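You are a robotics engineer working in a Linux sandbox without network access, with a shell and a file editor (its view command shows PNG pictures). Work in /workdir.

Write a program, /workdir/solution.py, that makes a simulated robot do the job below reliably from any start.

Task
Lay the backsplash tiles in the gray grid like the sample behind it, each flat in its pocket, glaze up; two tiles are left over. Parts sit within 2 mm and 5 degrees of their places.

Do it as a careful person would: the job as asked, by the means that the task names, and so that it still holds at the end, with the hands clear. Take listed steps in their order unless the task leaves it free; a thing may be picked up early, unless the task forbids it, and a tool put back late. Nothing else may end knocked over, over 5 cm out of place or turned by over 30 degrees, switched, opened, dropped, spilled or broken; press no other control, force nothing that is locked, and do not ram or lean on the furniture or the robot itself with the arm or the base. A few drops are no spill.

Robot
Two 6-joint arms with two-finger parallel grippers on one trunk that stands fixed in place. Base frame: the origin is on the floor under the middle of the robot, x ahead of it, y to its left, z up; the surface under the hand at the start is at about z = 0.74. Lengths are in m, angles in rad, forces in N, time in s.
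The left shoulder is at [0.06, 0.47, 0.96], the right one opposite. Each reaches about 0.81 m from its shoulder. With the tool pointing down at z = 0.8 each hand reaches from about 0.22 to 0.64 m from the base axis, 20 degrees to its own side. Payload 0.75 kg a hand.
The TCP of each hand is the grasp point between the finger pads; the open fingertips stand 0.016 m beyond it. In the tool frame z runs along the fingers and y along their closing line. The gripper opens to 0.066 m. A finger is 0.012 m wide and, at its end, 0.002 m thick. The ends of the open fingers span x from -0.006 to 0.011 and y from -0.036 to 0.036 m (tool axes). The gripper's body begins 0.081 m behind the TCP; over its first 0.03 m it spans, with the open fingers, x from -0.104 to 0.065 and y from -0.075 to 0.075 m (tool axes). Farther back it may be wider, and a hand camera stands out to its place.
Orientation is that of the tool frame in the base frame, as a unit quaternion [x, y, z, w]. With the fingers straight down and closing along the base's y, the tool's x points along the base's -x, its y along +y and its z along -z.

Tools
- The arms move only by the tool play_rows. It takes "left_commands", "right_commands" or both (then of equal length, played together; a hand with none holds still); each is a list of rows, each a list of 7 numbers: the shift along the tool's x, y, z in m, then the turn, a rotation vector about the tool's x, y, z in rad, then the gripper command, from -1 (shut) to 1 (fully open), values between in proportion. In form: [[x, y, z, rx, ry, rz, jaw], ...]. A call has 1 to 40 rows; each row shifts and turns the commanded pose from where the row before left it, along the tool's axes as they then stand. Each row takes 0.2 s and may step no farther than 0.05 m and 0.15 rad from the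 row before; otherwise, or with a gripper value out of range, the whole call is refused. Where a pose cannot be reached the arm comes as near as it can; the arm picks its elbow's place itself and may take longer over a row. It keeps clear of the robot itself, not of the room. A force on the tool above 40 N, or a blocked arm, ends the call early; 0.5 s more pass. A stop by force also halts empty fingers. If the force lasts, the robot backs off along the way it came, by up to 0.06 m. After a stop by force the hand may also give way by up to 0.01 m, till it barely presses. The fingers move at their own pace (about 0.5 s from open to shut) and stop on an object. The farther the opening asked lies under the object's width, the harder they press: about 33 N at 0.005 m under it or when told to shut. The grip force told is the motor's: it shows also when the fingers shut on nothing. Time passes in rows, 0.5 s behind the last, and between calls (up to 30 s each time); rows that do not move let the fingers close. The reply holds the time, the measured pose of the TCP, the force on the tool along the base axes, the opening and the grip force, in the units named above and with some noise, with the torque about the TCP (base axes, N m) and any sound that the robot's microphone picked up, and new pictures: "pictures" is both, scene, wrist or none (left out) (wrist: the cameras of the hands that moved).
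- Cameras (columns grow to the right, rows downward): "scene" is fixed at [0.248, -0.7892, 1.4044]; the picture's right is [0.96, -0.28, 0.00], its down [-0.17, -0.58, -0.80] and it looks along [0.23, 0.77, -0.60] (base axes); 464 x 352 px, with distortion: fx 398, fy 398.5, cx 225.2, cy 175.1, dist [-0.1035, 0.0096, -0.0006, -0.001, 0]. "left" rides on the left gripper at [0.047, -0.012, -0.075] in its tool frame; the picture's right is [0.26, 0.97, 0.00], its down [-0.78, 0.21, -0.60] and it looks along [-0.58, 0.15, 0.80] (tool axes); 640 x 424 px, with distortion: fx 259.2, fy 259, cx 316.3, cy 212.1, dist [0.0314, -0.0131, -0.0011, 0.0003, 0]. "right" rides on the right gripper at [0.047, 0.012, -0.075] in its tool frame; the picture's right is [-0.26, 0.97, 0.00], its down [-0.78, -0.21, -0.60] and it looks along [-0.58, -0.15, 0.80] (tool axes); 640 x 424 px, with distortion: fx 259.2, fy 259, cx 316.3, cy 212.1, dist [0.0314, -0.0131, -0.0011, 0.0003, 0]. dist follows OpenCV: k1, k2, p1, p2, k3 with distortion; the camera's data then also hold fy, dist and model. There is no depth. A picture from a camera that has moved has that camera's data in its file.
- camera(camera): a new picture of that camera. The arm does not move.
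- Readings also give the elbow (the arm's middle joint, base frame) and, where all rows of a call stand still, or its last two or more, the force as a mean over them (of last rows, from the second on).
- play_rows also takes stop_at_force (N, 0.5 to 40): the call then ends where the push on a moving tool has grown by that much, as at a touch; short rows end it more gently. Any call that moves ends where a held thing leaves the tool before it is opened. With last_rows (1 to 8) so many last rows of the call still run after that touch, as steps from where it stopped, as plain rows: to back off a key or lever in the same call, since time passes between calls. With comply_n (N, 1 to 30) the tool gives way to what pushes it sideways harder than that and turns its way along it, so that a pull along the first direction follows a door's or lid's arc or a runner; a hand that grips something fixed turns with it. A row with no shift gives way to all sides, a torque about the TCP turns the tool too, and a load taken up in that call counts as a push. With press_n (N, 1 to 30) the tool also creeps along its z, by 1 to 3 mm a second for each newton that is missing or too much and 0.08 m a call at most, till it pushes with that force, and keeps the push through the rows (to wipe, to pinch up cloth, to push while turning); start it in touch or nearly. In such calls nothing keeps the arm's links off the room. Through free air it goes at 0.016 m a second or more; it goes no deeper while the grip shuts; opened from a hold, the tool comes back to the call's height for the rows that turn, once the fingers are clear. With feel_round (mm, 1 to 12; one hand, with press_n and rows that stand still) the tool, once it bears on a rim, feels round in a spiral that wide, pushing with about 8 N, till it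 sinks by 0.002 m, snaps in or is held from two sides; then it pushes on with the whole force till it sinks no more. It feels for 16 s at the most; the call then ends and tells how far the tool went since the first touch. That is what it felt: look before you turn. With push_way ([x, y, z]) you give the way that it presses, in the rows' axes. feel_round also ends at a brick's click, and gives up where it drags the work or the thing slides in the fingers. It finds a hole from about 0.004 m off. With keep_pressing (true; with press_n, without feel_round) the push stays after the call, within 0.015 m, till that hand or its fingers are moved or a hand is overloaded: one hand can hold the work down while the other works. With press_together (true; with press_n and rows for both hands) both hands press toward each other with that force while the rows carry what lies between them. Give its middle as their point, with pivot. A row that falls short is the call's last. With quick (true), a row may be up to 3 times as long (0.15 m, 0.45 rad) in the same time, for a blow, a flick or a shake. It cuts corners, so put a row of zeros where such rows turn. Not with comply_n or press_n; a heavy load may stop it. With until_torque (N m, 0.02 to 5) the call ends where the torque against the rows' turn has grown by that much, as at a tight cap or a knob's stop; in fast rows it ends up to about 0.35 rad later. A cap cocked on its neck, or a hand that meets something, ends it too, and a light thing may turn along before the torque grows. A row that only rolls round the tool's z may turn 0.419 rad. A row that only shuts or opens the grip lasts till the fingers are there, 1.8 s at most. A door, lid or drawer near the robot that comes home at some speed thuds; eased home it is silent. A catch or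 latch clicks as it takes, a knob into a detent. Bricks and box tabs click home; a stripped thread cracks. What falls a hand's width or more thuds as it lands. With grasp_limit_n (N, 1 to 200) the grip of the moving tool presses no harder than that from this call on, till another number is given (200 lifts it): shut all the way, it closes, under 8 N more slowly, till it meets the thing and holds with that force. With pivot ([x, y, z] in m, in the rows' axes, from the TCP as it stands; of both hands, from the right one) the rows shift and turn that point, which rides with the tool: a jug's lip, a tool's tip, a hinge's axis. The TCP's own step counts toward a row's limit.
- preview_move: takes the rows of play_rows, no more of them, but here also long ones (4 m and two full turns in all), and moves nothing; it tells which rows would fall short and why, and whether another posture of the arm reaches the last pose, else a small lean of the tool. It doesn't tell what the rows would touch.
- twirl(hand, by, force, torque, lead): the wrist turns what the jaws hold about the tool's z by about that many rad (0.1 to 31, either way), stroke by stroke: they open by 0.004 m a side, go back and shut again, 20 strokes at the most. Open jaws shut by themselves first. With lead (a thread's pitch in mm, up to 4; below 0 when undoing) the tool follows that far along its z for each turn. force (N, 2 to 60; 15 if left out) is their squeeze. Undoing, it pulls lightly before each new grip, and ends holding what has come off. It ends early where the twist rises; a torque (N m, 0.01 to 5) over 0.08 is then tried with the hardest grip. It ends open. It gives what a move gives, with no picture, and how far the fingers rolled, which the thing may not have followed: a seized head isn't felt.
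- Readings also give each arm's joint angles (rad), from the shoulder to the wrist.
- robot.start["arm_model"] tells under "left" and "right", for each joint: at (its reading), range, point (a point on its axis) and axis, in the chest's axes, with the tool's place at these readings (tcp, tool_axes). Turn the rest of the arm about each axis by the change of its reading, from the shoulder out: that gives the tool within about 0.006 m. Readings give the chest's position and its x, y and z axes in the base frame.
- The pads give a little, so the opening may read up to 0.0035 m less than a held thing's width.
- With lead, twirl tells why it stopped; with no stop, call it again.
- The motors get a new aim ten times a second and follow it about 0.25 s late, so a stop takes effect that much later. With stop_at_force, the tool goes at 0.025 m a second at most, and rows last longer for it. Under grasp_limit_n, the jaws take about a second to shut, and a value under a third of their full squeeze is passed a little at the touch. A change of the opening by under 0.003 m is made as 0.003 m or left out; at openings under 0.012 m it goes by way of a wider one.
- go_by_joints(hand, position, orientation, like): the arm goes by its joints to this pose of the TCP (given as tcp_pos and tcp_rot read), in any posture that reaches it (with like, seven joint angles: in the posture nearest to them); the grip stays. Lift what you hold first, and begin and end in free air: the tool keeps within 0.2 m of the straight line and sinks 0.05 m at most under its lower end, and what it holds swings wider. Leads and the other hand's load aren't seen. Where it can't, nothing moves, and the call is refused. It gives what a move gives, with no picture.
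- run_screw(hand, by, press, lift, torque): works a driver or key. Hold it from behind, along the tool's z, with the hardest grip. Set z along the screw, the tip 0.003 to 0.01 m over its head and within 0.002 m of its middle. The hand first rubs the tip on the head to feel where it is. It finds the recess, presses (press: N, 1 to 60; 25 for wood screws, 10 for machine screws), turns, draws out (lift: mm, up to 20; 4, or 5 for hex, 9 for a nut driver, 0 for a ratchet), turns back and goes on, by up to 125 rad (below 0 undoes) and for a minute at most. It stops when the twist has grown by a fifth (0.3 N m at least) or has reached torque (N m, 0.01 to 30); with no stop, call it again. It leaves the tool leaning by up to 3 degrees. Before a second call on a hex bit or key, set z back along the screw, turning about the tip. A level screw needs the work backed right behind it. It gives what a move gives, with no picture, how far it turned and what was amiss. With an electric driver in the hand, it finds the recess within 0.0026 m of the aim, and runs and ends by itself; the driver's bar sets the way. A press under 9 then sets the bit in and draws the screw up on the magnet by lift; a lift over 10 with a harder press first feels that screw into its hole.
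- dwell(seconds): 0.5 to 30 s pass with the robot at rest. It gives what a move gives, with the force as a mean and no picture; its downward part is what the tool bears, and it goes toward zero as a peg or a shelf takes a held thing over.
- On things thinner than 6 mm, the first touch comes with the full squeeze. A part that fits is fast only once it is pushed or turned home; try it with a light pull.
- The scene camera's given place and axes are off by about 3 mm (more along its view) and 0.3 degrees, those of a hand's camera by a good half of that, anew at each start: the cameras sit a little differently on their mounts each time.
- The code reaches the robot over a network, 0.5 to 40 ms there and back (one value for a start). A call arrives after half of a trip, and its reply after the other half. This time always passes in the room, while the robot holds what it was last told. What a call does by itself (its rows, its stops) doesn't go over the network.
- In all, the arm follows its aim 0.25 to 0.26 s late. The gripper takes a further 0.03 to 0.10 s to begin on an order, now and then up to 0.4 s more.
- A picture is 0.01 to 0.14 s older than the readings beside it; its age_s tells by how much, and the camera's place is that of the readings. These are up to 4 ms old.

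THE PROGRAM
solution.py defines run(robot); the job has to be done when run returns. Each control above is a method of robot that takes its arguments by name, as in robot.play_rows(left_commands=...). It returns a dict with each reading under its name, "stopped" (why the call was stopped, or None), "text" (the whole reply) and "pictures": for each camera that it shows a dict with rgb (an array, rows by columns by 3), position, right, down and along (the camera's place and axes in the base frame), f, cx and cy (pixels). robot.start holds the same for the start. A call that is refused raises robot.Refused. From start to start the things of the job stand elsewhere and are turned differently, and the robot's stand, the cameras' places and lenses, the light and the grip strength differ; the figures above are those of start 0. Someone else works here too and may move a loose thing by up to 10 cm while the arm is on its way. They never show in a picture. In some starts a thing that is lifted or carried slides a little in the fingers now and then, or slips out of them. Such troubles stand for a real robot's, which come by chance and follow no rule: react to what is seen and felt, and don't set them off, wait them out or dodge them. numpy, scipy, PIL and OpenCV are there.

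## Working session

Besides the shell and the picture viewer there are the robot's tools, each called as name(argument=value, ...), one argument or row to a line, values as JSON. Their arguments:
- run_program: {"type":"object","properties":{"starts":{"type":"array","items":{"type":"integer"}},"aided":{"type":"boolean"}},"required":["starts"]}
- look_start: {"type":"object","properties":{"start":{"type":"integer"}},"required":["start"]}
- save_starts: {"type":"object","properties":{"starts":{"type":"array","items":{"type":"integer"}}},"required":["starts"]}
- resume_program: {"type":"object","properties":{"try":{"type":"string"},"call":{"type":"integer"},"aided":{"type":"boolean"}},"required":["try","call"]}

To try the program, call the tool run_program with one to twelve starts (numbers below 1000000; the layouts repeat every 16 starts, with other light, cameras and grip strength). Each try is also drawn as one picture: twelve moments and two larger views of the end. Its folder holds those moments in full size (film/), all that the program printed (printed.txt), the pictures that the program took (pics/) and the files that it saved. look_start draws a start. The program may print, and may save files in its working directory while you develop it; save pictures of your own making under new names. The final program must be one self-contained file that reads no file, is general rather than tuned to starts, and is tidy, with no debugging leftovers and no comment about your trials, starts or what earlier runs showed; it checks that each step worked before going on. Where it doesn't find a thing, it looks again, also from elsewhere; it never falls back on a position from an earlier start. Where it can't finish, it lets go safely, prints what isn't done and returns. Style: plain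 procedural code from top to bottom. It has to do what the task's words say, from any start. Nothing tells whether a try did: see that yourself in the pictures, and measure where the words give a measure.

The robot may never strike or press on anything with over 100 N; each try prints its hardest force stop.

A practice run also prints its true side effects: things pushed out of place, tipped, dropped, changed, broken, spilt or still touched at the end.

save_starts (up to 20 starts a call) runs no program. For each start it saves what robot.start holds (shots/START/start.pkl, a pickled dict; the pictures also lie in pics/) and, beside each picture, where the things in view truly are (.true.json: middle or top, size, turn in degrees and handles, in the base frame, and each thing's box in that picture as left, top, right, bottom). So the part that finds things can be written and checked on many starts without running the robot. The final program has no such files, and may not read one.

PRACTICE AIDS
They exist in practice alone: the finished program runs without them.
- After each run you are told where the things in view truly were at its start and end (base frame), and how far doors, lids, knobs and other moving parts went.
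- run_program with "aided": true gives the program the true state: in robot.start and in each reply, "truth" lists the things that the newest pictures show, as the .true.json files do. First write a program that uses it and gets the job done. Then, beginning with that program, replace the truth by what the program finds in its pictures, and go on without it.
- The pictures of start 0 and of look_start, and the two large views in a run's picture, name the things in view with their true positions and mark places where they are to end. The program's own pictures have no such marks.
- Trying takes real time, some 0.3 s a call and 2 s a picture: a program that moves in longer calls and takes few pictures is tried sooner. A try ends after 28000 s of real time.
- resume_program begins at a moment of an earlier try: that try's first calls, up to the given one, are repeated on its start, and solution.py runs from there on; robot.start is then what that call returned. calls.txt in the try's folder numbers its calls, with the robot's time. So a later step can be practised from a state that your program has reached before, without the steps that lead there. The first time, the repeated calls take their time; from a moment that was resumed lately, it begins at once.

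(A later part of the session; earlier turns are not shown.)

```bash
cd /workdir && cat src/b_vision.py
```

```text
# ---------------------------------------------------------------- pictures
def camera_pose(picture):
    axes = np.array([picture["right"], picture["down"], picture["along"]]).T
    return pose(Rotation.from_matrix(axes).as_matrix(), picture["position"])


def project(view, points):
    """Pixels of points given in the camera's frame."""
    z = np.maximum(points[..., 2], 0.002)
    x, y = np.clip(points[..., 0] / z, -9, 9), np.clip(points[..., 1] / z, -9, 9)
    k1, k2, p1, p2, k3 = view["dist"]
    r2 = np.minimum(x * x + y * y, 2.6)
    gain = 1 + r2 * (k1 + r2 * (k2 + r2 * k3))
    return np.stack([view["f"] * (x * gain + 2 * p1 * x * y + p2 * (r2 + 2 * x * x)) + view["cx"],
                     view["fy"] * (y * gain + p1 * (r2 + 2 * y * y) + 2 * p2 * x * y) + view["cy"]], -1)


def sample(image, pixels, how=cv2.INTER_LINEAR):
    shape = pixels.shape[:-1]
    grid = np.clip(pixels, -1e4, 1e4).astype(np.float32).reshape(-1, shape[-1], 2)
    return cv2.remap(image, grid, None, how, borderMode=cv2.BORDER_CONSTANT).reshape(shape + image.shape[2:])


def make_view(picture, mount=None, width=0.0):
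    """A picture, with each pixel's distance from the fingers and the frame."""
    view = {key: picture[key] for key in ("f", "fy", "cx", "cy", "dist")}
    view["colour"] = picture["rgb"].astype(np.float32)
    view["gray"] = view["colour"].mean(2)
    view["vivid"] = view["colour"] @ np.float32([[0.33, -1, -0.5], [0.33, 0, 1], [0.33, 1, -0.5]])
    free = np.ones(view["gray"].shape, np.uint8)
    free[[0, -1]] = free[:, [0, -1]] = 0
    for hull in FINGER if mount is not None else []:
        for side in (-1, 1):
            pixels = project(view, carry(inv(mount), (hull + [0, width / 2, 0]) * [1, side, 1]))
            cv2.fillConvexPoly(free, cv2.convexHull(pixels.round().astype(np.int32)), 0)
    view["free"] = cv2.distanceTransform(free, cv2.DIST_L2, 3)
    return view


def edges_in_picture(view, T, points, along, across):
    """Edge points of a model at T in the camera's frame: their pixels, tangents and normals."""
    seen = carry(T, points)
    pixel = project(view, seen)
    tangent = project(view, carry(T, points + along * 1e-3)) - pixel
    tangent /= np.linalg.norm(tangent, axis=1, keepdims=True) + 1e-9
    normal = tangent[:, ::-1] * [1, -1]
    normal *= np.where(((project(view, carry(T, points + across * 1e-3)) - pixel) * normal).sum(1) < 0, -1, 1)[:, None]
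    return seen, pixel, tangent, normal


def profiles(image, pixel, tangent, normal, reach):
    """The image across each edge point, every half pixel from -reach to reach."""
    steps = np.arange(-reach, reach + 0.01, 0.5)
    line = pixel[:, None] + steps[None, :, None] * normal[:, None]
    return sum(sample(image, line + k * tangent[:, None], cv2.INTER_CUBIC) for k in range(-2, 3)) / 5


def rises(image, pixel, tangent, normal, reach):
    """By how much the image gets brighter along each normal, every half pixel from -reach to reach."""
    profile = profiles(image, pixel, tangent, normal, reach + 1)
    return profile[:, 4:] - profile[:, :-4]


def peaks(response, reach):
    """Place and height of the peak in each row that lies within reach of its middle, near ones preferred."""
    steps = (np.arange(response.shape[1]) - response.shape[1] // 2) / 2
    peak = (response[:, 1:-1] >= response[:, :-2]) & (response[:, 1:-1] >= response[:, 2:]) & (abs(steps[1:-1]) <= reach)
    i = 1 + np.argmax((response * np.exp(-0.5 * (steps / reach) ** 2))[:, 1:-1] * peak, 1)
    rows = np.arange(len(response))
    a, b, c = response[rows, i - 1], response[rows, i], response[rows, i + 1]
    return steps[i] + 0.5 * np.clip(0.5 * (a - c) / np.minimum(a - 2 * b + c, -1e-6), -1, 1), b * peak[rows, i - 1]


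def pixel_shifts(view, T, points, normal):
    """How far edge points move along their normals for a twist of the model in its own frame."""
    seen = carry(T, points)
    push = np.stack([((project(view, seen + e * 1e-5) - project(view, seen - e * 1e-5)) * normal).sum(1) / 2e-5
                     for e in T[:3, :3].T], 1)
    return np.hstack([push, np.cross(points, push)])


def vote(J, response, spread):
    """The twist within twice the spread that puts the most edge points on edges."""
    pull = np.sqrt(np.mean(J ** 2, 0)) * spread
    counts = np.clip((2.5 * pull).astype(int), 0, 12)
    while np.prod(2 * counts + 1) > 20000:
        counts[counts.argmax()] -= 1
    trials = np.stack(np.meshgrid(*[np.arange(-n, n + 1) * 2 / max(n, 1) for n in counts]), -1).reshape(-1, len(counts))
    response = np.pad(cv2.GaussianBlur(np.clip(response, 0, 1), (7, 1), 1.2), ((0, 0), (1, 1)))
    thin = slice(0, None, 1 + len(J) // 250)
    columns = np.clip(np.float32(2 * trials) @ np.float32(J[thin] * spread).T + response.shape[1] / 2, 0, response.shape[1] - 1)
    score = response[thin][np.arange(columns.shape[1]), columns.astype(np.int16)].sum(1)
    return trials[np.argmax(score * (1 - 0.01 * (trials ** 2).sum(1)))] * spread


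def fit_edges(measure, T, spread, reaches, search=None):
    """Move a model from T till its edges lie on those that measure(T, reach) shows.

    spread tells how far it may be from T, and ends with the spreads of any further unknowns of the model.
    search, in pixels, adds a first vote of all edges together. Returns the pose, the share and number of
    edge points that agree, and how sharply they fix the pose."""
    expected, spread = T, np.asarray(spread, float)
    prior, failed = np.diag(1 / spread ** 2), dict(pose=T, share=0.0, least=0.0, count=0, sharp=np.zeros((6, 6)))
    if search:
        J, response, weight = measure(T, search)
        if len(J) < 8:
            return failed
        T = T @ twist(vote(J[:, :6], np.clip(response, 0, 1) * weight[:, None], spread[:6]))
    for reach in reaches:
        J, response, weight = measure(T, np.ceil(reach) + 1)
        if len(J) < 8:
            return failed
        offset, height = peaks(response, reach)
        strength = np.clip(height, 0, 1) * (height > 0.25) * weight
        back, step = np.r_[untwist(inv(T) @ expected), 0 * spread[6:]], 0 * spread
        for scale in (2 * reach, reach / 2, reach / 2, reach / 3, reach / 3):
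            trust = 4 * strength / (1 + ((offset - J @ step) / scale) ** 2) ** 2
            sharp = J.T @ (J * trust[:, None])
            step = np.linalg.solve(sharp + prior, J.T @ (trust * offset) + prior @ back)
        T = T @ twist(step[:6])
    agree = (strength > 0) & (abs(offset - J @ step) < 0.8 / np.sqrt(np.minimum(weight, 1)))
    crosswise = abs(J[:, 0]) > abs(J[:, 1])
    return dict(pose=T, share=weight[agree].sum() / weight.sum(), count=agree.sum(), sharp=sharp[:6, :6] / 4, agree=agree,
                least=min(weight[agree & part].sum() / (weight[part].sum() + 0.3) for part in (crosswise, ~crosswise)))


def hidden(eye, points, tiles, margin=0.0008):
    """Which points lie behind tiles, given as (pose of the top's middle, half sizes)."""
    out = np.zeros(len(points), bool)
    for T, half in tiles:
        start, ends = carry(inv(T), eye), carry(inv(T), points)
        way = np.where(abs(ends - start) < 1e-9, 1e-9, ends - start)
        a = (np.r_[-half - margin, -THICK] - start) / way
        b = (np.r_[half + margin, margin] - start) / way
        out |= np.minimum(a, b).max(1) < np.minimum(np.maximum(a, b).min(1), 1)
    return out


def fit_mount(views, nominal):
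    """Where the camera truly sits on the hand, from the outline of the open fingers."""
    parts = np.linspace(0.05, 1, 8)[:, None]
    lines = [np.vstack([edge[:2] + [0, OPEN / 2, 0], edge[2]]) * [1, side, 1]
             for edge in FINGER_EDGES for side in (-1, 1)]
    points = np.vstack([a + parts * (b - a) for a, b, _ in lines])
    along = np.vstack([0 * parts + (b - a) / np.linalg.norm(b - a) for a, b, _ in lines])
    across = np.vstack([0 * parts + out for _, _, out in lines])
    image = np.log(np.mean([view["gray"] for view in views], 0) + 40)

    def measure(T, reach):
        _, pixel, tangent, normal = edges_in_picture(views[0], T, points, along, across)
        return (pixel_shifts(views[0], T, points, normal), rises(image, pixel, tangent, normal, reach) / 0.5,
                np.full(len(points), 2.5))

    fit = fit_edges(measure, inv(nominal), [0.002] * 3 + [0.003] * 3, (16, 12, 8, 5, 3, 2, 2))
    return inv(fit["pose"]) if fit["share"] > 0.6 else None


# ---------------------------------------------------------------- seeing the grid
def half_size(shape):
    return (np.array(shape) * PITCH - GROUT) / 2


def seat(k):
    """A tile in pocket k: its top's middle in the grid's frame (origin amid the floor), and its half sizes."""
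    column, row, width, height = POCKETS[k]
    return pose(p=((column + width / 2 - 4) * PITCH, (2 - row - height / 2) * PITCH, THICK)), half_size((width, height))


def cell_owners():
    """The pocket that each cell belongs to, with a border of -1."""
    owner = np.full((10, 6), -1)
    for k, (column, row, width, height) in enumerate(POCKETS):
        owner[column + 1:column + width + 1, row + 1:row + height + 1] = k
    return owner


def rib_points(parts):
    """Points on the ribs in the grid's frame, at these parts of each cell's side, and the ribs' directions."""
    owner, found = cell_owners(), []
    for column in range(9):
        for row in range(5):
            for part in parts:
                if owner[column, row + 1] != owner[column + 1, row + 1]:
                    found.append([column - 4, 2 - row - part, 0, 0, 1, 0])
                if owner[column + 1, row] != owner[column + 1, row + 1]:
                    found.append([column + part - 4, 2 - row, 0, 1, 0, 0])
    found = np.array(found, float)
    return found[:, :3] * PITCH, found[:, 3:]


RIB_POINTS, RIB_WAYS = rib_points((0.2, 0.4, 0.6, 0.8))
RIB_SECTION = np.array([[-1, 0], [1, 0], [-1, 2], [1, 2], [-0.2, 4], [0.2, 4]]) / 1000


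def owners_at(points):
    """The pockets whose cells lie under these points of the grid's frame, or -1."""
    cells = np.clip(np.floor([5 + points[:, 0] / PITCH, 3 - points[:, 1] / PITCH]).astype(int), 0, [[9], [5]])
    return cell_owners()[cells[0], cells[1]]


def grid_edges(eye, laid):
    """The edges of the ribs and of the board as seen from eye: points, directions, bright sides, weights.

    A rib seen aslant is a dark band. Seen from near and right above, it is faint but for its bright ridge,
    and lost in the shade of a tile beside it."""
    across = np.cross(RIB_WAYS, [0, 0, 1.0])
    corners = RIB_POINTS[:, None] + RIB_SECTION[:, :1] * across[:, None] + RIB_SECTION[:, 1:] * [0, 0, 1.0]
    bearing = ((corners - eye) * across[:, None]).sum(2) / (eye[2] - corners[..., 2])
    each, distance = np.arange(len(corners)), np.linalg.norm(RIB_POINTS - eye, axis=1)
    steep = (abs(bearing[:, 4]) < 0.4) & (distance < 0.2)
    shaded, parts = sum(np.isin(owners_at(RIB_POINTS + 0.005 * side), laid) for side in (across, -across)) > 0, []
    for side, outermost in ((across, bearing.argmax(1)), (-across, bearing.argmin(1))):
        slant = ((eye - RIB_POINTS) * side).sum(1) / eye[2]
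        shade = np.interp(slant, [-0.3, -0.05, 0.05, 0.2, 0.45, 1.3], [-0.1, 0.3, 0.28, 0, -0.15, -0.3]) / 1000
        weight = np.where(steep, np.where(slant > 0.15, 0.5, 0.15), 1)
        shown = ~shaded | ~steep & ~np.isin(owners_at(RIB_POINTS + 0.005 * side), laid)
        parts.append(((corners[each, outermost] + side * shade[:, None])[shown], RIB_WAYS[shown], side[shown], weight[shown]))
        ridge = steep & (slant > -0.15) & ~shaded
        points = RIB_POINTS + [0, 0, RIB] + side * (0.0001 + distance[:, None] / 400)
        parts.append((points[ridge], RIB_WAYS[ridge], -side[ridge], np.full(ridge.sum(), 0.5)))
    for out in SIDES:
        way = np.cross(out, [0, 0, 1.0])
        length, reach = abs(way[:2]) @ BOARD, abs(out[:2]) @ BOARD
        places = np.arange(0.005 - length, length - 0.004, 0.005)[:, None]
        slant = max(0, (reach - eye @ out) / eye[2])
        points = out * (reach - 0.0008 * (1 + slant - np.hypot(1, slant))) + places * way
        parts.append((points, 0 * places + way, 0 * places - out, np.full(len(places), 1.0 if slant else 0.25)))
    return [np.concatenate(part) for part in zip(*parts)]


def fit_grid(view, T, spread, reaches, laid=(), covers=(), search=None):
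    """The grid's pose in the camera's frame, from its ribs, its outline and the tiles laid in it.

    covers are other tiles that may hide it, in the camera's frame too."""
    def measure(T, reach):
        tiles = [(T @ seat(k)[0], seat(k)[1]) for k in laid]
        points, along, bright, weight = grid_edges(inv(T)[:3, 3], laid)
        seen, pixel, tangent, normal = edges_in_picture(view, T, points, along, bright)
        ok = (sample(view["free"], pixel) > 5) & (seen[:, 2] > 0.02) & ~hidden(np.zeros(3), seen, [*covers, *tiles], 0.0015)
        if not ok.any():
            return [], [], []
        parts = [(pixel_shifts(view, T, points[ok], normal[ok]),
                  rises(view["gray"], pixel[ok], tangent[ok], normal[ok], reach) / 40, weight[ok])]
        for k, tile in zip(laid, tiles):
            J, response, _ = glaze_edges(view, *tile, reach, covers)
            J[:, 3:6] += np.cross(seat(k)[0][:3, 3], J[:, :3])
            parts.append((J[:, :6], response, np.full(len(J), 0.15)))
        return [np.concatenate(part) for part in zip(*parts)]

    return fit_edges(measure, T, spread, reaches, search)


def from_above(view, T, xs, ys):
    """The picture laid out on the plane z = 0 of the frame T, and where it shows that plane."""
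    X, Y = np.meshgrid(xs, ys)
    seen = carry(T, np.stack([X, Y, 0 * X], -1))
    pixel = project(view, seen)
    return sample(view["colour"], pixel), (sample(view["free"], pixel) > 5) & (seen[..., 2] > 0.02)


def search_grid(view, T, span, turns, count, shades, cell=0.0025):
    """The likeliest poses of the grid within span of T, turned by one of the turns.

    shades tells how pale the filled pockets are."""
    X, Y = np.meshgrid(np.arange(-0.14, 0.14, cell / 4), np.arange(-0.085, 0.085, cell / 4))
    pattern = ((abs(X) < BOARD[0]) & (abs(Y) < BOARD[1])).astype(np.float32)
    for point, way in zip(RIB_POINTS, RIB_WAYS):
        pattern[(abs(X - point[0]) < 0.0015 + way[0] * 0.0042) & (abs(Y - point[1]) < 0.0015 + way[1] * 0.0042)] = 0.3
    for k, shade in shades.items():
        middle, half = seat(k)
        pattern[(abs(X - middle[0, 3]) < half[0]) & (abs(Y - middle[1, 3]) < half[1])] = shade
    pattern = cv2.GaussianBlur(cv2.resize(pattern, None, fx=0.25, fy=0.25, interpolation=cv2.INTER_AREA), (0, 0), 1)
    pattern -= pattern.mean()
    ones, found = np.ones_like(pattern), []

    def match(a, b):
        return cv2.matchTemplate(a, b, cv2.TM_CCORR)

    for turn in turns:
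        frame = T @ pose(rz(turn))
        colour, shown = from_above(view, frame, np.arange(-0.14 - span, 0.14 + span, cell),
                                   np.arange(-0.085 - span, 0.085 + span, cell))
        shown = shown.astype(np.float32)
        image = shown * cv2.GaussianBlur(colour.min(2) * shown / 255, (0, 0), 1) / (cv2.GaussianBlur(shown, (0, 0), 1) + 1e-6)
        n, light, model = match(shown, ones) + 1, match(image, ones), match(shown, pattern)
        scatter = (np.maximum(match(image ** 2, ones) - light ** 2 / n, 0.01)
                   * np.maximum(match(shown, pattern ** 2) - model ** 2 / n, 0.01))
        score = (match(image, pattern) - light * model / n) / np.sqrt(scatter) * (n / pattern.size) ** 0.25
        row, column = np.unravel_index(score.argmax(), score.shape)
        found.append((score.max(), frame @ pose(p=(column * cell - span, row * cell - span, 0))))
    return [T for _, T in sorted(found, key=lambda entry: -entry[0])[:count]]


# ---------------------------------------------------------------- seeing tiles
INSET = 0.0005          # the glaze ends this far inside a tile's sides
ROUNDING = 0.001        # of its edges
SHAPES = [(1, 1), (2, 1), (2, 2), (3, 1), (3, 2)]


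def hues(colour):
    """Blue against red, and green against both: these stay the same in light and shade."""
    r, g, b = np.moveaxis(np.log(colour + 8), -1, 0)
    return np.stack([b - r, 2 * g - r - b], -1)


def looks(colour, table):
    """Hues and brightness beside the table's in the same picture: alike for all cameras."""
    return np.concatenate([hues(colour) - hues(table), 0.6 * np.log((colour.mean(-1, keepdims=True) + 8) / (table.mean() + 8))], -1)


def tile_edges(eye, half):
    """The outline of a tile's top as seen from eye: points, directions, outward normals, sides."""
    points, along, outward, sides = [], [], [], []
    for side, out in enumerate(SIDES):
        way = np.cross(out, [0, 0, 1.0])
        length, reach = abs(way[:2]) @ half - 0.003, abs(out[:2]) @ half - INSET - ROUNDING
        parts = np.linspace(-length, length, int(6 + 200 * length))[:, None]
        rim = min(np.arctan2(eye[2], reach - eye @ out), 1.2)
        points.append(out * (reach + ROUNDING * np.sin(rim)) + parts * way + [0, 0, ROUNDING * (np.cos(rim) - 1)])
        along.append(0 * parts + way)
        outward.append(0 * parts + out)
        sides += [side] * len(parts)
    return np.vstack(points), np.vstack(along), np.vstack(outward), np.array(sides)


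def glaze_edges(view, T, half, reach, others=()):
    """Where the glaze of a tile at T in the camera's frame ends, round its outline.

    Besides the twist, the outline may swell: it seems wider or narrower by the glaze and the light."""
    points, along, outward, sides = tile_edges(inv(T)[:3, 3], half)
    seen, pixel, tangent, normal = edges_in_picture(view, T, points, along, outward)
    ok = (sample(view["free"], pixel) > 4) & (seen[:, 2] > 0.02) & ~hidden(np.zeros(3), seen, others)
    if not ok.any():
        return np.zeros((0, 7)), np.zeros((0, int(4 * reach) + 1)), sides[ok]
    profile = profiles(view["vivid"], pixel[ok], tangent[ok], normal[ok], reach + 3)
    slope = np.linalg.norm(profile[:, 8:-4] - profile[:, 4:-8], axis=2)
    strayed = np.maximum.accumulate(np.linalg.norm(profile - profile[:, :2].mean(1, keepdims=True), axis=2), 1)
    J = pixel_shifts(view, T, points[ok], normal[ok])
    return (np.c_[J, (J[:, :3] * outward[ok]).sum(1)], slope / 26 / (1 + (strayed[:, 2:-10] / 35) ** 2), sides[ok])


def fit_tile(views, T, half, spread, reaches=(3, 2, 2), search=None, others=()):
    """A tile's pose in the room from one or more views, with the share of each side that is seen where it should be."""
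    last = {}

    def measure(T, reach):
        parts = [glaze_edges(view, inv(view["pose"]) @ T, half, reach,
                             [(inv(view["pose"]) @ place, size) for place, size in others]) for view in views]
        J, response, last["sides"] = [np.concatenate(part) for part in zip(*parts)]
        return J, response, np.ones(len(J))

    fit = fit_edges(measure, T, [*spread, 0.00012], reaches, search)
    fit["sides"] = np.zeros(4)
    if fit["count"]:
        full = np.bincount(tile_edges(np.ones(3), half)[3])
        fit["sides"] = np.bincount(last["sides"][fit["agree"]], minlength=4) / full / len(views)
    return fit


def glaze_colour(view, T, half):
    """The middle colour of a tile's top, or None where too little of it is seen."""
    X, Y = np.meshgrid(*[np.linspace(-0.7 * size, 0.7 * size, 7) for size in half])
    pixel = project(view, carry(inv(view["pose"]) @ T, np.stack([X, Y, 0 * X], -1)))
    shown = sample(view["free"], pixel) > 3
    return np.median(sample(view["colour"], pixel)[shown], 0) if shown.sum() > 12 else None


def side_tint(view, T, half, table):
    """The hues of the glaze on a tile's sides, summed by their widths in pixels, and that sum of widths.

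    Pale glazes differ there even where their tops are washed out."""
    eye, total = (inv(T) @ view["pose"])[:3, 3], np.zeros(3)
    for out in SIDES:
        way = np.cross(out, [0, 0, 1.0])
        middle = out * (abs(out[:2]) @ half) - [0, 0, 0.004]
        width = 0.006 * view["f"] * ((eye - middle) @ out) / ((eye - middle) ** 2).sum()
        pixel = project(view, carry(inv(view["pose"]) @ T, middle + np.linspace(-0.6, 0.6, 11)[:, None] * way * (abs(way[:2]) @ half)))
        if width > 1.4 and (sample(view["free"], pixel) > 3).all():
            total += width * np.r_[hues(np.median(sample(view["colour"], pixel), 0)) - hues(table), 1]
    return total


def table_colour(view):
    """The table's colour in this picture: the commonest of its bluish hues."""
    colour = cv2.blur(view["colour"], (5, 5))[::4, ::4][view["free"][::4, ::4] > 5]
    colour = colour[(colour.mean(1) > 50) & (colour[:, 2] > 1.15 * colour[:, 0]) & (colour[:, 2] > 1.05 * colour[:, 1])]
    return np.median(colour[colour.mean(1) >= np.median(colour.mean(1))], 0) if len(colour) > 50 else None


def patches(view, table, cell=0.001):
    """Patches on the table that have about a tile's size: their poses and half sizes.

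    Those of a hue far from the table's come first. Black glaze mirrors the room and differs from it least."""
    eye, unlike, whole = view["pose"][:3, 3], 9, True
    span = min(0.38, 2 * (eye[2] - TABLE))
    xs, ys = [np.arange(max(at - span, low), at + span, cell) for at, low in zip(eye + 0.05 * view["pose"][:3, 2], (0.15, -1))]
    for z in (TABLE + 0.001, FLOOR):
        colour, shown = from_above(view, inv(view["pose"]) @ pose(p=(0, 0, z)), xs, ys)
        unlike, whole = np.minimum(unlike, np.linalg.norm(hues(cv2.blur(colour, (3, 3))) - hues(table), axis=2)), whole & shown
    found = []
    for least in (0.24, 0.17, 0.12, 0.08):
        solid = cv2.morphologyEx(np.uint8((unlike > least) & whole), cv2.MORPH_OPEN, np.ones((7, 7)))
        for outline in cv2.findContours(solid, cv2.RETR_LIST, cv2.CHAIN_APPROX_NONE)[0]:
            (column, row), sizes, angle = cv2.minAreaRect(outline)
            yaw = np.radians(angle + 90 * (sizes[1] > sizes[0]))
            sizes = np.sort(sizes)[::-1] * cell
            half = min(map(half_size, SHAPES), key=lambda half: abs(2 * half - sizes).max())
            if abs(2 * half - sizes).max() < 0.011:
                found.append((flat(xs[0] + column * cell, ys[0] + row * cell, yaw, FLOOR), half))
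    return found


def overlap(a, b):
    """Whether the middle of one of two tiles lies on the other."""
    return any((abs(inv(one["pose"]) @ other["pose"])[:2, 3] < one["half"] + 0.006).all() for one, other in ((a, b), (b, a)))


def loose_tiles(view):
    """Tiles that lie free on the table and show all four sides."""
    table, found = table_colour(view), []
    for T, half in [] if table is None else patches(view, table):
        if any(overlap(dict(pose=T, half=half), tile) for tile in found):
            continue
        fit = fit_tile([view], T, half, [0.003, 0.003, 0.002, 0.005, 0.005, 0.1], (4, 3, 2, 2))
        colour = glaze_colour(view, fit["pose"], half)
        if fit["sides"].min() > 0.35 and fit["share"] > 0.7 and colour is not None and np.linalg.norm(looks(colour, table)) > 0.15:
            found.append(dict(pose=on_table(fit["pose"], FLOOR), half=half, looks=looks(colour, table),
                              tint=side_tint(view, fit["pose"], half, table), shade=colour.min() / 255,
                              weight=fit["share"] / ((T[:3, 3] - view["pose"][:3, 3]) ** 2).sum()))
    return found


def off_colour(views, T, tile):
    """How unlike the tile's glaze the top of a tile at T looks, in the view where it does least."""
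    seen = [(glaze_colour(view, T, tile["half"]), table_colour(view)) for view in views]
    return min((np.linalg.norm(looks(colour, table) - tile["looks"]) for colour, table in seen
                if colour is not None and table is not None), default=9)


def likely_places(views, tile, spot, count, cell=0.0015):
    """Where round a spot the views show a patch with the tile's colour and outline, at any height that it may lie at."""
    steps, found = np.arange(-0.12, 0.12, cell), []
    a, b = (tile["half"] / cell).round().astype(int)
    views = [(view, table_colour(view)) for view in views]
    for z in FLOOR + np.arange(0, 0.025, 0.006):
        for yaw in np.arange(0, np.pi / (1 + (a == b)), np.pi / 24):
            frame, total = flat(*spot[:2], yaw, z), 0
            for view, table in views:
                colour, shown = from_above(view, inv(view["pose"]) @ frame, steps, steps)
                like = 0.5 if table is None else np.exp(-((looks(colour, table) - tile["looks"]) ** 2).sum(2) / 0.25)
                slopes = [np.minimum(np.linalg.norm(cv2.Sobel(colour, cv2.CV_32F, *way), axis=2) / 160, 1) for way in ((1, 0), (0, 1))]
                total = total + shown * np.array(np.broadcast_arrays(1, like, slopes[0] - slopes[1], slopes[1] - slopes[0]))
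            like, upright, level = np.float32(total[1:] / (total[0] + 0.3))
            inside = cv2.blur(like * (1 - abs(upright)), (2 * a - 5, 2 * b - 5))
            upright = cv2.blur(cv2.dilate(np.maximum(upright, 0), np.ones((1, 3))), (1, 2 * b - 3))
            level = cv2.blur(cv2.dilate(np.maximum(level, 0), np.ones((3, 1))), (2 * a - 3, 1))
            sides = np.array([np.roll(upright, a, 1), np.roll(upright, -a, 1), np.roll(level, b, 0), np.roll(level, -b, 0)])
            score = inside * (sides.mean(0) + sides.min(0))
            rows, columns = np.nonzero((score == cv2.dilate(score, np.ones((9, 9)))) & (score > 0.08))
            found += [(score[row, column], frame @ pose(p=(steps[column], steps[row], 0))) for row, column in zip(rows, columns)]
    places = []
    for _, T in sorted(found, key=lambda entry: -entry[0]):
        if len(places) < count and sum(np.linalg.norm(T[:2, 3] - other[:2, 3]) < 0.01 for other in places) < 3:
            places.append(T)
    return places


# ---------------------------------------------------------------- seeing the sample
def mosaic_of(stand):
    return stand @ pose(rx(SAMPLE_SLOPE), (0, 0, SAMPLE_MIDDLE))


def search_sample(view, guess):
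    """The likeliest places of the sample's stand: the picture is even within each tile of the mosaic, and differs between them."""
    columns, rows = [part.ravel() for part in np.meshgrid(np.arange(0.27, 8, 0.5), np.arange(0.27, 4, 0.5))]
    member = np.eye(len(POCKETS), dtype=np.float32)[cell_owners()[columns.astype(int) + 1, rows.astype(int) + 1]]
    points = np.stack([columns - 4, 2 - rows, 0 * rows], 1) * PITCH
    across = 0.005 * np.cross(RIB_WAYS, [0, 0, 1.0])
    pairs = np.unique([owners_at(RIB_POINTS + across), owners_at(RIB_POINTS - across)], axis=1)
    pairs = pairs[:, pairs.min(0) >= 0]
    image, eye = cv2.blur(view["colour"], (3, 3)), inv(view["pose"])

    def best_near(place, spans, cell, turn, count):
        X, Y = [part.ravel() for part in np.meshgrid(*[at + np.arange(-span, span + 1e-6, cell) for at, span in zip(place, spans[:2])])]
        shifts, found = np.stack([X, Y, 0 * X], 1) @ eye[:3, :3].T, []
        for yaw in place[2] + np.arange(-spans[2], spans[2] + 1e-6, turn):
            pixel = project(view, (carry(eye @ mosaic_of(flat(0, 0, yaw, TABLE)), points) + shifts[:, None]).astype(np.float32))
            shown = (sample(view["free"], pixel) > 3).astype(np.float32)
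            colour, size = sample(image, pixel).transpose(2, 0, 1) * shown, shown @ member
            mean = colour @ member / (size + 1e-3)
            within = ((colour ** 2 @ member / (size + 1e-3) - mean ** 2).sum(0) * size).sum(1) / (size.sum(1) + 1e-3)
            between = np.minimum(((mean[..., pairs[0]] - mean[..., pairs[1]]) ** 2).sum(0), 8000) * (size[:, pairs].min(1) > 1)
            score = between.mean(1) / (within + 1500)
            found += [(score[n], X[n], Y[n], yaw) for n in np.argsort(-score)[:count]]
        return [entry[1:] for entry in sorted(found, reverse=True)[:count]]

    places = best_near((0.72, 0, -np.pi / 2), (0.2, 0.26, 0.78), 0.01, 0.13, 3) + [(*guess[:2, 3], yaw_of(guess))]
    return [flat(*best_near(place, (0.012, 0.012, 0.12), 0.002, 0.03, 1)[0], TABLE) for place in places]


def fit_sample(view, stand):
    """The mosaic's pose in the room, from its tiles' outlines."""
    def measure(T, reach):
        parts = []
        for k in range(len(POCKETS)):
            middle = raised(seat(k)[0], -THICK)
            J, response, _ = glaze_edges(view, inv(view["pose"]) @ T @ middle, seat(k)[1] + INSET, reach)
            J[:, 3:6] += np.cross(middle[:3, 3], J[:, :3])
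            parts.append((J, response, np.ones(len(J))))
        return [np.concatenate(part) for part in zip(*parts)]

    return dict(fit_edges(measure, mosaic_of(stand), [0.003, 0.003, 0.003, 0.03, 0.03, 0.02, 0.0005], (4, 3, 2, 2)), stand=stand)


def find_sample(view, guess):
    """The best fit of the sample, or None where the view doesn't show it."""
    fit = max((fit_sample(view, stand) for stand in search_sample(view, guess)), key=lambda fit: fit["count"] * fit["share"])
    return fit if fit["count"] > 220 and fit["share"] > 0.66 else None


def sample_colours(view, mosaic):
    """The sample's tiles that this view shows well clear of the fingers, by pocket: their looks, and whether they are washed out."""
    table, found = table_colour(view), {}
    for k in range(len(POCKETS)):
        middle, half = seat(k)
        colour = glaze_colour(dict(view, free=view["free"] - 6), mosaic @ raised(middle, -THICK), half * 0.8)
        if colour is not None and table is not None:
            found[k] = looks(colour, table), colour.min() > 240
    return found
```

```bash
cd /workdir && cat src/d_plan.py src/e_survey.py
```

```text
# ---------------------------------------------------------------- room for the hand
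DEPTH = 0.004           # the fingertips hold a tile this far below its top
CARRY = 0.782           # the lowest point of hand and load between places
TILTS = (0.05, 0.15, 0.25, 0.33, 0.4, 0.47, 0.54, 0.6)
# How much wider than a tile the fingers open, the margin that they then keep from other things, and the cost.
GAPS = ((0.014, 0.003, 0), (0.007, 0.001, 1), (0.0025, -0.0005, 2))
BODY = np.array([[x, y, -0.081] for x in (-0.104, -0.06, -0.02, 0.02, 0.065) for y in np.linspace(-0.075, 0.075, 7)]
                + [[0.07, y, -0.058] for y in (-0.04, 0, 0.04)]
                + [[x, y, -0.15] for x in (-0.09, 0, 0.07) for y in (-0.07, 0, 0.07)])
PLATE = pose(p=(0, 0, 0.835)), np.array([0.21, 0.7])        # the robot's base plate
FINGER_POINTS = np.vstack(FINGER + [FINGER_EDGES[:, 1]])


def both_fingers(points, opening):
    finger = points + [0, opening / 2, 0]
    return np.vstack([finger, finger * [1, -1, 1]])


def hand_points(opening, tips=True):
    return np.vstack([BODY, both_fingers(FINGER_POINTS[tips | (FINGER_POINTS[:, 2] < 0)], opening)])


def laid(job):
    return [tile["pocket"] for tile in job["tiles"] if tile["laid"]]


def in_hand(job):
    return [arm["held"]["tile"] for arm in job["arms"].values() if arm["held"]]


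def loose(job, skip=None):
    return [tile for tile in job["tiles"] if not tile["laid"] and not any(tile is other for other in [skip, *in_hand(job)])]


def as_boxes(things):
    """Upright boxes for headroom(), from the pose of each one's top and its half sizes."""
    return np.array([inv(on_table(T, T[2, 3])) for T, _ in things]), np.array([half for _, half in things])


def obstacles(job, skip=None):
    """What stands on the table, roughly and with a margin."""
    things = [PLATE] + [(tile["pose"], tile["half"] + 0.003) for tile in loose(job, skip)]
    things.append((raised(job["grid"], THICK if laid(job) else RIB), BOARD + 0.003))
    for front, top in ((-0.05, 0.05), (-0.025, 0.1), (0.004, 0.157)):
        things.append((job["sample"] @ pose(p=(0, (0.1 + front) / 2, top)), np.array([0.136, (0.1 - front) / 2])))
    return as_boxes(things)


def near_things(job, skip, margin):
    """What the fingertips may meet: the board, its ribs and each tile."""
    things = [(job["grid"], BOARD), (raised(job["grid"], RIB), half_size((8, 4)) + GROUT)]
    things += [(job["grid"] @ seat(k)[0], seat(k)[1]) for k in laid(job)]
    things += [(tile["pose"], tile["half"]) for tile in loose(job, skip)]
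    return as_boxes([(T, half + margin) for T, half in things])


def headroom(boxes, points):
    """The least height of the points above whatever lies under them."""
    local = np.einsum("bij,pj->bpi", boxes[0][:, :3, :3], points) + boxes[0][:, None, :3, 3]
    over = (abs(local[..., :2]) < boxes[1][:, None]).all(2)
    return min(points[:, 2].min() - TABLE, local[over, 2].min(initial=1.0))


def reachable(q, margin=1.0):
    room = margin * np.array([0.05, 0.02, 0.3, 0.05, 0.05, 0.06])
    return (q > LOW + room).all() and (q < HIGH - room).all()


def can_stand(arm, boxes, T, opening, tips=True, margin=1.0):
    """The joint angles for a tool pose, if the arm reaches it and can lift from it, and the hand has room."""
    q = joints_for(arm, T)
    fine = (reachable(q, margin) and reachable(joints_for(arm, raised(T, 0.035), q), margin)
            and (T[:3, 3] - HAND * T[:3, 2])[0] > 0.2 and headroom(boxes, carry(T, hand_points(opening, tips))) > 0.003)
    return q if fine else None


# ---------------------------------------------------------------- choosing how to carry a tile
def quarter_turns(T, half):
    """The tile's frames whose y side fits between the fingers."""
    turned = [(T @ pose(rz(k * np.pi / 2)), half[::-1] if k % 2 else half) for k in range(4)]
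    return [(frame, size) for frame, size in turned if 2 * size[1] < OPEN - 0.008]


def grip_pose(half, tilt, back=0.0, skew=0.0, roll=0.0, depth=DEPTH):
    """The tool in a tile's frame, with the fingers leaning by tilt and set back from the middle."""
    R = rx(roll) @ rz(skew) @ leaning(0, tilt)
    along = -back * (half[0] - 0.008) - np.interp(tilt, [0.05, 0.5], [0.0045, 0.001])
    return pose(R, [along, 0, -depth] - R @ TIP)


def grips(job, T, half, skip, rough=False):
    """The ways in which a hand reaches a tile that lies at T. Rough ones lie askew, and serve only to shift it.

    A stretched arm costs more, since it moves in coarser steps."""
    boxes, ways = obstacles(job, skip), []
    twists = [(skew, roll) for skew in np.arange(-0.8, 0.9, 0.2) for roll in (0, -0.1, 0.1)] if rough else [(0, 0)]
    for arm in job["arms"].values():
        for frame, size in quarter_turns(T, half):
            for tilt in TILTS[1::2] if rough else TILTS:
                for back in (0, 0.45, 0.9)[:3 - rough] if size[0] > 0.02 else (0,):
                    for skew, roll in twists:
                        grip = grip_pose(size, tilt, back, skew, roll, DEPTH + 0.0012 * rough)
                        width = (2 * size[1] + 0.01 * abs(np.sin(skew))) / np.cos(skew)
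                        q = can_stand(arm, boxes, frame @ grip, width + 0.014, tips=False) if width < 0.056 else None
                        if q is not None:
                            cost = (np.interp(tilt, [0, 0.4, 0.47, 0.6], [0.6, 0, 0.1, 0.9]) + 50 * back * size[0]
                                    + 6 * abs(skew) + 8 * abs(roll) + 0.025 / (HIGH[1] - q[1])
                                    + np.interp(q[2], [0.5, 0.8, 1.1], [1.0, 0.35, 0]))
                            ways.append(dict(arm=arm, frame=frame, half=size, grip=grip, q=q, width=width, cost=cost,
                                             kind=(arm["hand"], *size.round(4), tilt, back)))
    return ways


def takes(job, tile, rough=False):
    """The ways to take a tile. Where it is hemmed in, the fingers open less and may go less deep."""
    near, ways = [near_things(job, tile, margin) for _, margin, _ in GAPS], []
    for way in grips(job, tile["pose"], tile["half"], tile, rough):
        choices = []
        for boxes, (gap, margin, cost) in zip(near, GAPS):
            tips = carry(way["frame"] @ way["grip"], both_fingers(FINGER_END, way["width"] + gap))
            short = max(0, margin - headroom(boxes, tips))
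            choices.append((cost + 1200 * short, short, gap))
        hemmed, short, gap = min(choices)
        if short < 0.0025:
            ways.append(dict(way, grip=raised(way["grip"], short), gap=gap, hemmed=hemmed, cost=way["cost"] + hemmed))
    return ways


def crowding(job, way):
    """How many of the two fingers come down beside a laid tile."""
    tips = carry(way["frame"] @ way["grip"], both_fingers(FINGER_END, way["width"] + 0.005))
    boxes = near_things(job, None, 0.003)
    return sum(headroom(boxes, finger) < 0.001 for finger in np.split(tips, 2))


def approach(job, way):
    """By which hand and from which side a pocket is reached."""
    return way["arm"]["hand"], round(yaw_of(inv(job["grid"]) @ way["frame"]) / (np.pi / 2)) % 4


def lays(job, tile):
    """The ways to hold a tile in its pocket."""
    middle, half = seat(tile["pocket"])
    others = dict(job, tiles=[other for other in job["tiles"] if other is not tile])
    return [dict(way, cost=way["cost"] + 0.8 * crowding(others, way) + 0.5 * tile["approaches"].count(approach(job, way)))
            for way in grips(job, job["grid"] @ middle, half, tile)]


def easiest(ways, count):
    return sorted(ways, key=lambda way: way["cost"])[:count]


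def swing(a, b):
    return 0.15 * abs(a["q"] - b["q"]).max()


def disc(radius):
    return np.array([[r * np.cos(a), r * np.sin(a), 0] for r in (0, radius / 2, radius) for a in np.arange(0, 6.28, 0.35)])


def free_spots(job, tile):
    """Places on the near part of the table with room for the tile and the fingers, nearest to the middle first."""
    boxes, room = obstacles(job, tile), disc(np.linalg.norm(tile["half"]) + 0.012)
    spots = [np.array([x, y, TABLE + 0.005]) for x in np.arange(0.32, 0.56, 0.03) for y in np.arange(-0.3, 0.31, 0.03)]
    spots.sort(key=lambda spot: np.hypot(spot[0] - 0.33, spot[1]))
    return [spot for spot in spots if headroom(boxes, room + spot) > 0]


def stop_over(job, tile, firsts, seconds):
    """A way to take the tile and a place to set it down, from where it can go on to its pocket."""
    boxes, plans = obstacles(job, tile), []
    firsts = [way for arm in job["arms"].values() for way in easiest([way for way in firsts if way["arm"] is arm], 2)]
    for spot in free_spots(job, tile):
        for yaw in np.arange(0, 6.28, np.pi / 6):
            T = flat(spot[0], spot[1], yaw, FLOOR)
            for first in firsts:
                q = can_stand(first["arm"], boxes, T @ first["grip"], first["width"] + 0.014, margin=2)
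                if q is None:
                    continue
                put = dict(first, frame=T, q=q)
                onward = next((way["cost"] for way in easiest(seconds, 12) for frame, size in quarter_turns(T, first["half"])
                               if np.allclose(size, way["half"])
                               and can_stand(way["arm"], boxes, frame @ way["grip"], way["width"] + 0.014, margin=3) is not None), None)
                if onward is not None:
                    plans.append((first["cost"] + swing(first, put) + onward, first, put))
        if len(plans) > 40:
            break
    return min(plans, key=lambda plan: plan[0]) if plans else None


def plan_move(job, tile, seconds):
    """How to take a tile and where to bring it: (take, put, whether put is its pocket), or None."""
    firsts = takes(job, tile)
    if not firsts:
        return None
    direct = min(((first["hemmed"] + second["cost"] + swing(first, second), first, second) for second in seconds
                  for first in firsts if first["kind"] == second["kind"]), key=lambda plan: plan[0], default=None)
    least = min(way["hemmed"] for way in firsts) + min(way["cost"] for way in seconds)
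    if direct is None or direct[0] > least + 2.0 + 2 * tile["stops"]:
        staged = stop_over(job, tile, firsts, seconds)
        if staged:
            return staged[1], staged[2], False
    return direct and (direct[1], direct[2], True)


# ---------------------------------------------------------------- getting about
def travel(job, arm, T):
    """Go to a tool pose: up, then level and low across the table, drawn in where something is in the way."""
    points = hand_points(arm["width"])
    if arm["held"]:
        points = np.vstack([points, carry(arm["held"]["part"], corners(arm["held"]["half"]))])
    boxes = obstacles(job)
    height = CARRY + 0.015 * any(tile["lost"] or tile["astray"] for tile in loose(job))
    up = np.array([0, -1.0, 0, 0, 1, 0])

    def lowest(q):
        return carry(tool_at(arm, q), points)[:, 2].min()

    rise = straight(arm, raised(tool_at(arm), max(0, height - lowest(arm["q"]))))
    first, last = rise[-1], joints_for(arm, raised(T, max(0, height - lowest(joints_for(arm, T)))))
    parts = np.linspace(0, 1, 3 + int(abs((last - first) * [10, 10, 10, 7, 7, 7]).max()))[1:-1]
    for draw_in, over in ((0, 0), (0.2, 0), (0.4, 0), (0.6, 0), (0.4, 0.05), (0.5, 0.1), (0.6, 0.16)):
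        route = []
        for part in parts:
            bump = np.sin(np.pi * part) ** 0.6
            q = first + (last - first) * part + bump * draw_in * np.array([0, -0.5, 1, 0, -0.5, 0])
            level = lowest(first) + (lowest(last) - lowest(first)) * part + bump * over
            for _ in range(2):
                q = q + up * np.clip((level - lowest(q)) * 0.01 / (lowest(q + 0.01 * up) - lowest(q)), -0.3, 0.3)
            route.append(np.clip(q, LOW, HIGH))
        if min(headroom(boxes, carry(tool_at(arm, q), points)) for q in route) > 0.01:
            break
    trace("travel", draw_in, over, len(parts))  #dbg
    if not follow(job, arm, rise + route + [last] + straight(arm, T, last)[:-1] + [joints_for(arm, T)], 0.04, learn=0):
        return False
    set_aim(job, arm, arm["aim"])
    return abs(miss(arm, np.eye(4), T)[:3]).max() < 0.015


def parking(arm):
    side = SIDE[arm["hand"]]
    return pose(leaning(-0.6 * side, 0), (0.28, 0.36 * side, 0.95))


def park(job, arm):
    return np.linalg.norm(tool_at(arm)[:3, 3] - parking(arm)[:3, 3]) < 0.03 or travel(job, arm, parking(arm))


def make_way(job, arm):
    """Park the other arm."""
    return all(park(job, other) for other in job["arms"].values() if other is not arm)


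# ---------------------------------------------------------------- getting to know the scene
# Where a hand looks from, for the left one: heading, tilt, distance.
GRID_VIEWS = [(-0.8, 0.45, 0.32), (-0.9, 0.15, 0.24), (-1.6, 0.6, 0.22), (-2.2, 0.1, 0.26), (-0.2, 0.1, 0.28),
              (0.0, 0.7, 0.24), (0.7, 0.35, 0.24)]
# The same for the table, with the spot (x, y) that it looks at.
TABLE_VIEWS = [(0.62, 0.22, -0.6, 0.6, 0.27), (0.45, 0.2, -0.9, 0.4, 0.28), (0.54, 0.36, -0.5, 0.45, 0.28),
               (0.68, 0.34, -0.4, 0.75, 0.25)]
MORE_VIEWS = [(0.38, 0.36, -1.2, 0.2, 0.25), (0.35, 0.05, -1.2, 0.3, 0.25),
              (0.58, 0.08, -1.0, 0.6, 0.25), (0.5, 0.25, 0.6, 0.3, 0.22), (0.74, 0.18, -0.8, 0.85, 0.3)]


def viewpoint(arm, x, y, heading, tilt, distance):
    """The tool pose from which the camera sees a spot on the table between the fingers."""
    R, eye = leaning(heading * SIDE[arm["hand"]], tilt), arm["mount"][:3, 3]
    ray = [0.02, 0, 0.016] - eye
    return pose(R, [x, y, FLOOR] - R @ (eye + distance * ray / np.linalg.norm(ray)))


def can_look(arm, boxes, T, room=0.02):
    return (reachable(joints_for(arm, T), 2) and (T[:3, 3] - HAND * T[:3, 2])[0] > 0.2
            and headroom(boxes, carry(T, hand_points(OPEN))) > room)


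def look_from(job, arm, T):
    arm["jaw"] = 1.0
    return look(job, arm) if make_way(job, arm) and travel(job, arm, T) else None


def look_at(job, arm, x, y, heading, tilt, distance, room=0.02):
    """A picture of a spot on the table, from as near to the wanted viewpoint as the arm gets. None if it can't."""
    T, boxes = viewpoint(arm, x, y, heading, tilt, distance), obstacles(job)
    inward = (shoulder(arm["hand"]) - T[:3, 3]) * [1, 1, 0]
    for part in np.arange(0, 0.4, 0.04):
        if can_look(arm, boxes, pose(p=part * inward) @ T, room):
            return look_from(job, arm, pose(p=part * inward) @ T)
    return None


def unlike(tile, new):
    """How much two sightings differ in colour."""
    a, b = tile["tint"], new["tint"]
    return np.linalg.norm(tile["looks"] - new["looks"]) + (np.linalg.norm(a[:2] / a[2] - b[:2] / b[2]) if a[2] * b[2] else 0.1)


def note_tiles(job, view):
    """Update the list of loose tiles from a view. Returns those that it shows."""
    boards = [(T, BOARD) for T in [*job["places"], job["grid"], mosaic_of(job["sample"])]]
    found, seen = [new for new in loose_tiles(view) if not hidden(view["pose"][:3, 3], new["pose"][None, :3, 3], boards)[0]], []
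    for near in (True, False):
        for new in [new for new in found if "tile" not in new]:
            alike = [tile for tile in loose(job) if np.allclose(tile["half"], new["half"]) and not any(tile is other for other in seen)]
            if near:
                alike = [tile for tile in alike if np.linalg.norm(tile["pose"][:2, 3] - new["pose"][:2, 3]) < 0.02]
            else:
                alike = [tile for tile in alike if unlike(tile, new) < 0.6 and (job["wanted"] or is_gone(view, tile))]
            if alike:
                tile = new["tile"] = min(alike, key=lambda tile: unlike(tile, new) - 0.06 * tile["lost"])
                if not near or tile["lost"] or new["weight"] > 0.6 * tile["weight"] and not tile["astray"]:
                    tile.update(pose=new["pose"], weight=new["weight"], lost=False, astray=False)
                tile["samples"].append(new["looks"])
                tile.update(looks=np.median(tile["samples"], 0), tint=tile["tint"] + new["tint"])
                seen.append(tile)
            elif not near and not job["wanted"]:
                seen.append(dict(new, samples=[new["looks"]], pocket=None, laid=False, checked=False, lost=False, astray=False,
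                                 waits=False, stops=0, nudges=0, tries=0, approaches=[]))
                job["tiles"].append(seen[-1])
    if not job["wanted"]:
        job["tiles"] = [tile for tile in job["tiles"] if any(tile is other for other in seen) or not is_gone(view, tile)]
    return seen


def is_gone(view, tile):
    """Whether the view shows bare table where the tile was."""
    colour, table = glaze_colour(view, tile["pose"], tile["half"]), table_colour(view)
    near = np.linalg.norm(view["pose"][:2, 3] - tile["pose"][:2, 3]) < 0.25
    return near and colour is not None and table is not None and np.linalg.norm(hues(colour) - hues(table)) < 0.09


def first_sight(job):
    """Find the grid, and the sample if it shows, in the pictures that the hands take where they start."""
    for hand in ("right", "left"):
        arm = job["arms"][hand]
        view = arm["lens"] = look(job, arm)
        mount = fit_mount([view], arm["nominal"])
        if mount is not None:
            arm["mount"] = arm["camera"] = mount
        view["pose"] = camera_at(arm, view["q"])
        fit = find_grid(job, view, job["grid"], *((0.08, 16) if job["places"] else (0.25, 180)))
        if fit:
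            job["places"] = job["places"] or [on_table(view["pose"] @ fit["pose"], FLOOR)]
            note_sighting(job, arm, view, fit)
            calibrate(job)
            note_sample(job, dict(view, pose=job["grid"] @ inv(fit["pose"])))
    for arm in job["arms"].values():
        set_aim(job, arm, aim_for(arm, arm["q"], np.zeros(6)))


def note_sample(job, view):
    fit = find_sample(view, job["sample"])
    trace("sample", fit and (fit["count"], round(fit["share"], 2), fit["stand"][:2, 3], round(yaw_of(fit["stand"]), 2)))  #dbg
    if fit:
        job["sample"] = fit["stand"]
        for k, seen in sample_colours(view, fit["pose"]).items():
            job["glazes"].setdefault(k, []).append(seen)


def study(job, arm):
    """Look at the grid and the table from many sides: this calibrates the arm and finds the tiles on its side."""
    side, views, count = SIDE[arm["hand"]], [], 0
    for spec in GRID_VIEWS + TABLE_VIEWS:
        spot = (job["grid"][0, 3], job["grid"][1, 3], *spec) if len(spec) == 3 else (spec[0], spec[1] * side, *spec[2:])
        view = look_at(job, arm, *spot, room=0.02 if count > 2 else 0.04)
        if view is None:
            continue
        views.append(view)
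        fit = job["places"] and find_grid(job, view, job["grid"], 0.06, 12)
        if not fit and len(spec) == 3:
            fit = find_grid(job, view, job["grid"], 0.2, 180)
        trace("study", spec, fit and (fit["count"], round(fit["share"], 2)))  #dbg
        if fit:
            place = on_table(view["pose"] @ fit["pose"], FLOOR)
            if not job["places"] or np.linalg.norm(place[:2, 3] - job["grid"][:2, 3]) > (0.015 if count > 2 else 0.04):
                job["places"].append(place)
            note_sighting(job, arm, view, fit)
            count += 1
            if count < 4:
                calibrate(job)
    mount = fit_mount(views, arm["nominal"]) if views else None
    if count < 3 or mount is None:
        return False
    arm["mount"] = mount
    misfit = calibrate(job)
    trace("calibrated", misfit, np.degrees(arm["offsets"]), untwist(inv(arm["mount"]) @ arm["camera"]) * 1000)  #dbg
    job["views"] += views
    for view in job["views"]:
        view["pose"] = camera_at(view["arm"], view["q"])
    return np.median(misfit) < 6


def read_sample(job):
    """Place the sample and read its colours, till each of its tiles is seen and most are seen twice and not washed out."""
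    for hand, aside, distance in (("left", 0, 0.3), ("right", 0, 0.3), ("right", -0.1, 0.2), ("left", 0.1, 0.2), ("left", -0.1, 0.35)):
        view = look_at(job, job["arms"][hand], job["sample"][0, 3] + 0.04, job["sample"][1, 3] + aside, -0.35, 0.9, distance)
        if view is not None:
            note_sample(job, view)
        readings = [job["glazes"].get(k, []) for k in range(len(POCKETS))]
        if all(readings) and np.median([len(reading) for reading in readings]) > 1 \
                and sum(all(washed for _, washed in reading) for reading in readings) < 3:
            break
    return all(readings)


def side_hues(job, tile):
    """The hues of a tile's sides, after a nearer look at them if they have hardly been seen."""
    x, y = tile["pose"][:2, 3]
    for heading in (-0.6, 0.2, -1.4):
        if tile["tint"][2] < 3:
            view = look_at(job, job["arms"]["left" if y > 0 else "right"], x, y, heading, 0.9, 0.19)
            if view is not None:
                note_tiles(job, view)
    return tile["tint"][:2] / tile["tint"][2] if tile["tint"][2] else tile["looks"][:2]


def match_tiles(job):
    """Give each pocket the tile of its shape that looks most like the sample's."""
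    tiles = job["tiles"]
    glazes = np.array([np.median([seen for seen, washed in readings if not washed] or [seen for seen, _ in readings], 0)
                       for _, readings in sorted(job["glazes"].items())])
    cost = np.array([[np.linalg.norm(glaze - tile["looks"]) if np.allclose(np.sort(seat(k)[1]), np.sort(tile["half"])) else 9
                      for tile in tiles] for k, glaze in enumerate(glazes)]).reshape(len(POCKETS), -1)
    for k, glaze in enumerate(glazes):
        # Between near colours, such as cream and white, it tells on which side of their mean each one lies.
        rivals = np.flatnonzero(cost[k] < min(cost[k].min(initial=1), 0.3) + 0.2)
        lean = glaze[:2] - glazes[np.linalg.norm(glazes - glaze, axis=1) < 0.25, :2].mean(0)
        if len(rivals) > 1 and np.linalg.norm(lean) > 0.015:
            seen = np.array([side_hues(job, tiles[n]) for n in rivals])
            cost[k, rivals] = cost[k].min() - (seen - seen.mean(0)) @ lean / np.linalg.norm(lean)
            trace("rivals", k, lean, seen.tolist(), [true_name(job, tiles[n]) for n in rivals])  #dbg
    for k, n in zip(*linear_sum_assignment(cost)):
        trace("match", k, glazes[k], tiles[n]["looks"], round(cost[k, n], 2), tiles[n]["pose"][:2, 3], true_name(job, tiles[n]))  #dbg
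        if cost[k, n] < (0.75 if len(tiles) < len(POCKETS) + SPARE else 1.5):
            tiles[n]["pocket"] = k
            job["wanted"].append(tiles[n])


def search_table(job, done, first):
    """Look over the table from more places, with this hand first, till done() holds."""
    for hand in sorted(SIDE, key=lambda hand: hand != first):
        for x, y, *how in MORE_VIEWS + TABLE_VIEWS:
            if done():
                return True
            view = look_at(job, job["arms"][hand], x, y * SIDE[hand], *how)
            if view is not None:
                note_tiles(job, view)
    return done()


def survey(job):
    """Find the grid, the sample and the tiles. Returns whether the work can begin."""
    first_sight(job)
    for hand in ("right", "left"):
        if not study(job, job["arms"][hand]) and not study(job, job["arms"][hand]):
            print("The", hand, "hand could not measure the grid.")
            return False
    if not read_sample(job):
        print("The sample could not be read.")
        return False
    for view in job["views"]:
        note_tiles(job, view)
    fewer = "left" if 2 * sum(tile["pose"][1, 3] > job["grid"][1, 3] for tile in job["tiles"]) <= len(job["tiles"]) else "right"
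    search_table(job, lambda: len(job["tiles"]) >= len(POCKETS) + SPARE, fewer)
    match_tiles(job)
    job.update(views=[], places=[])
    return True
```

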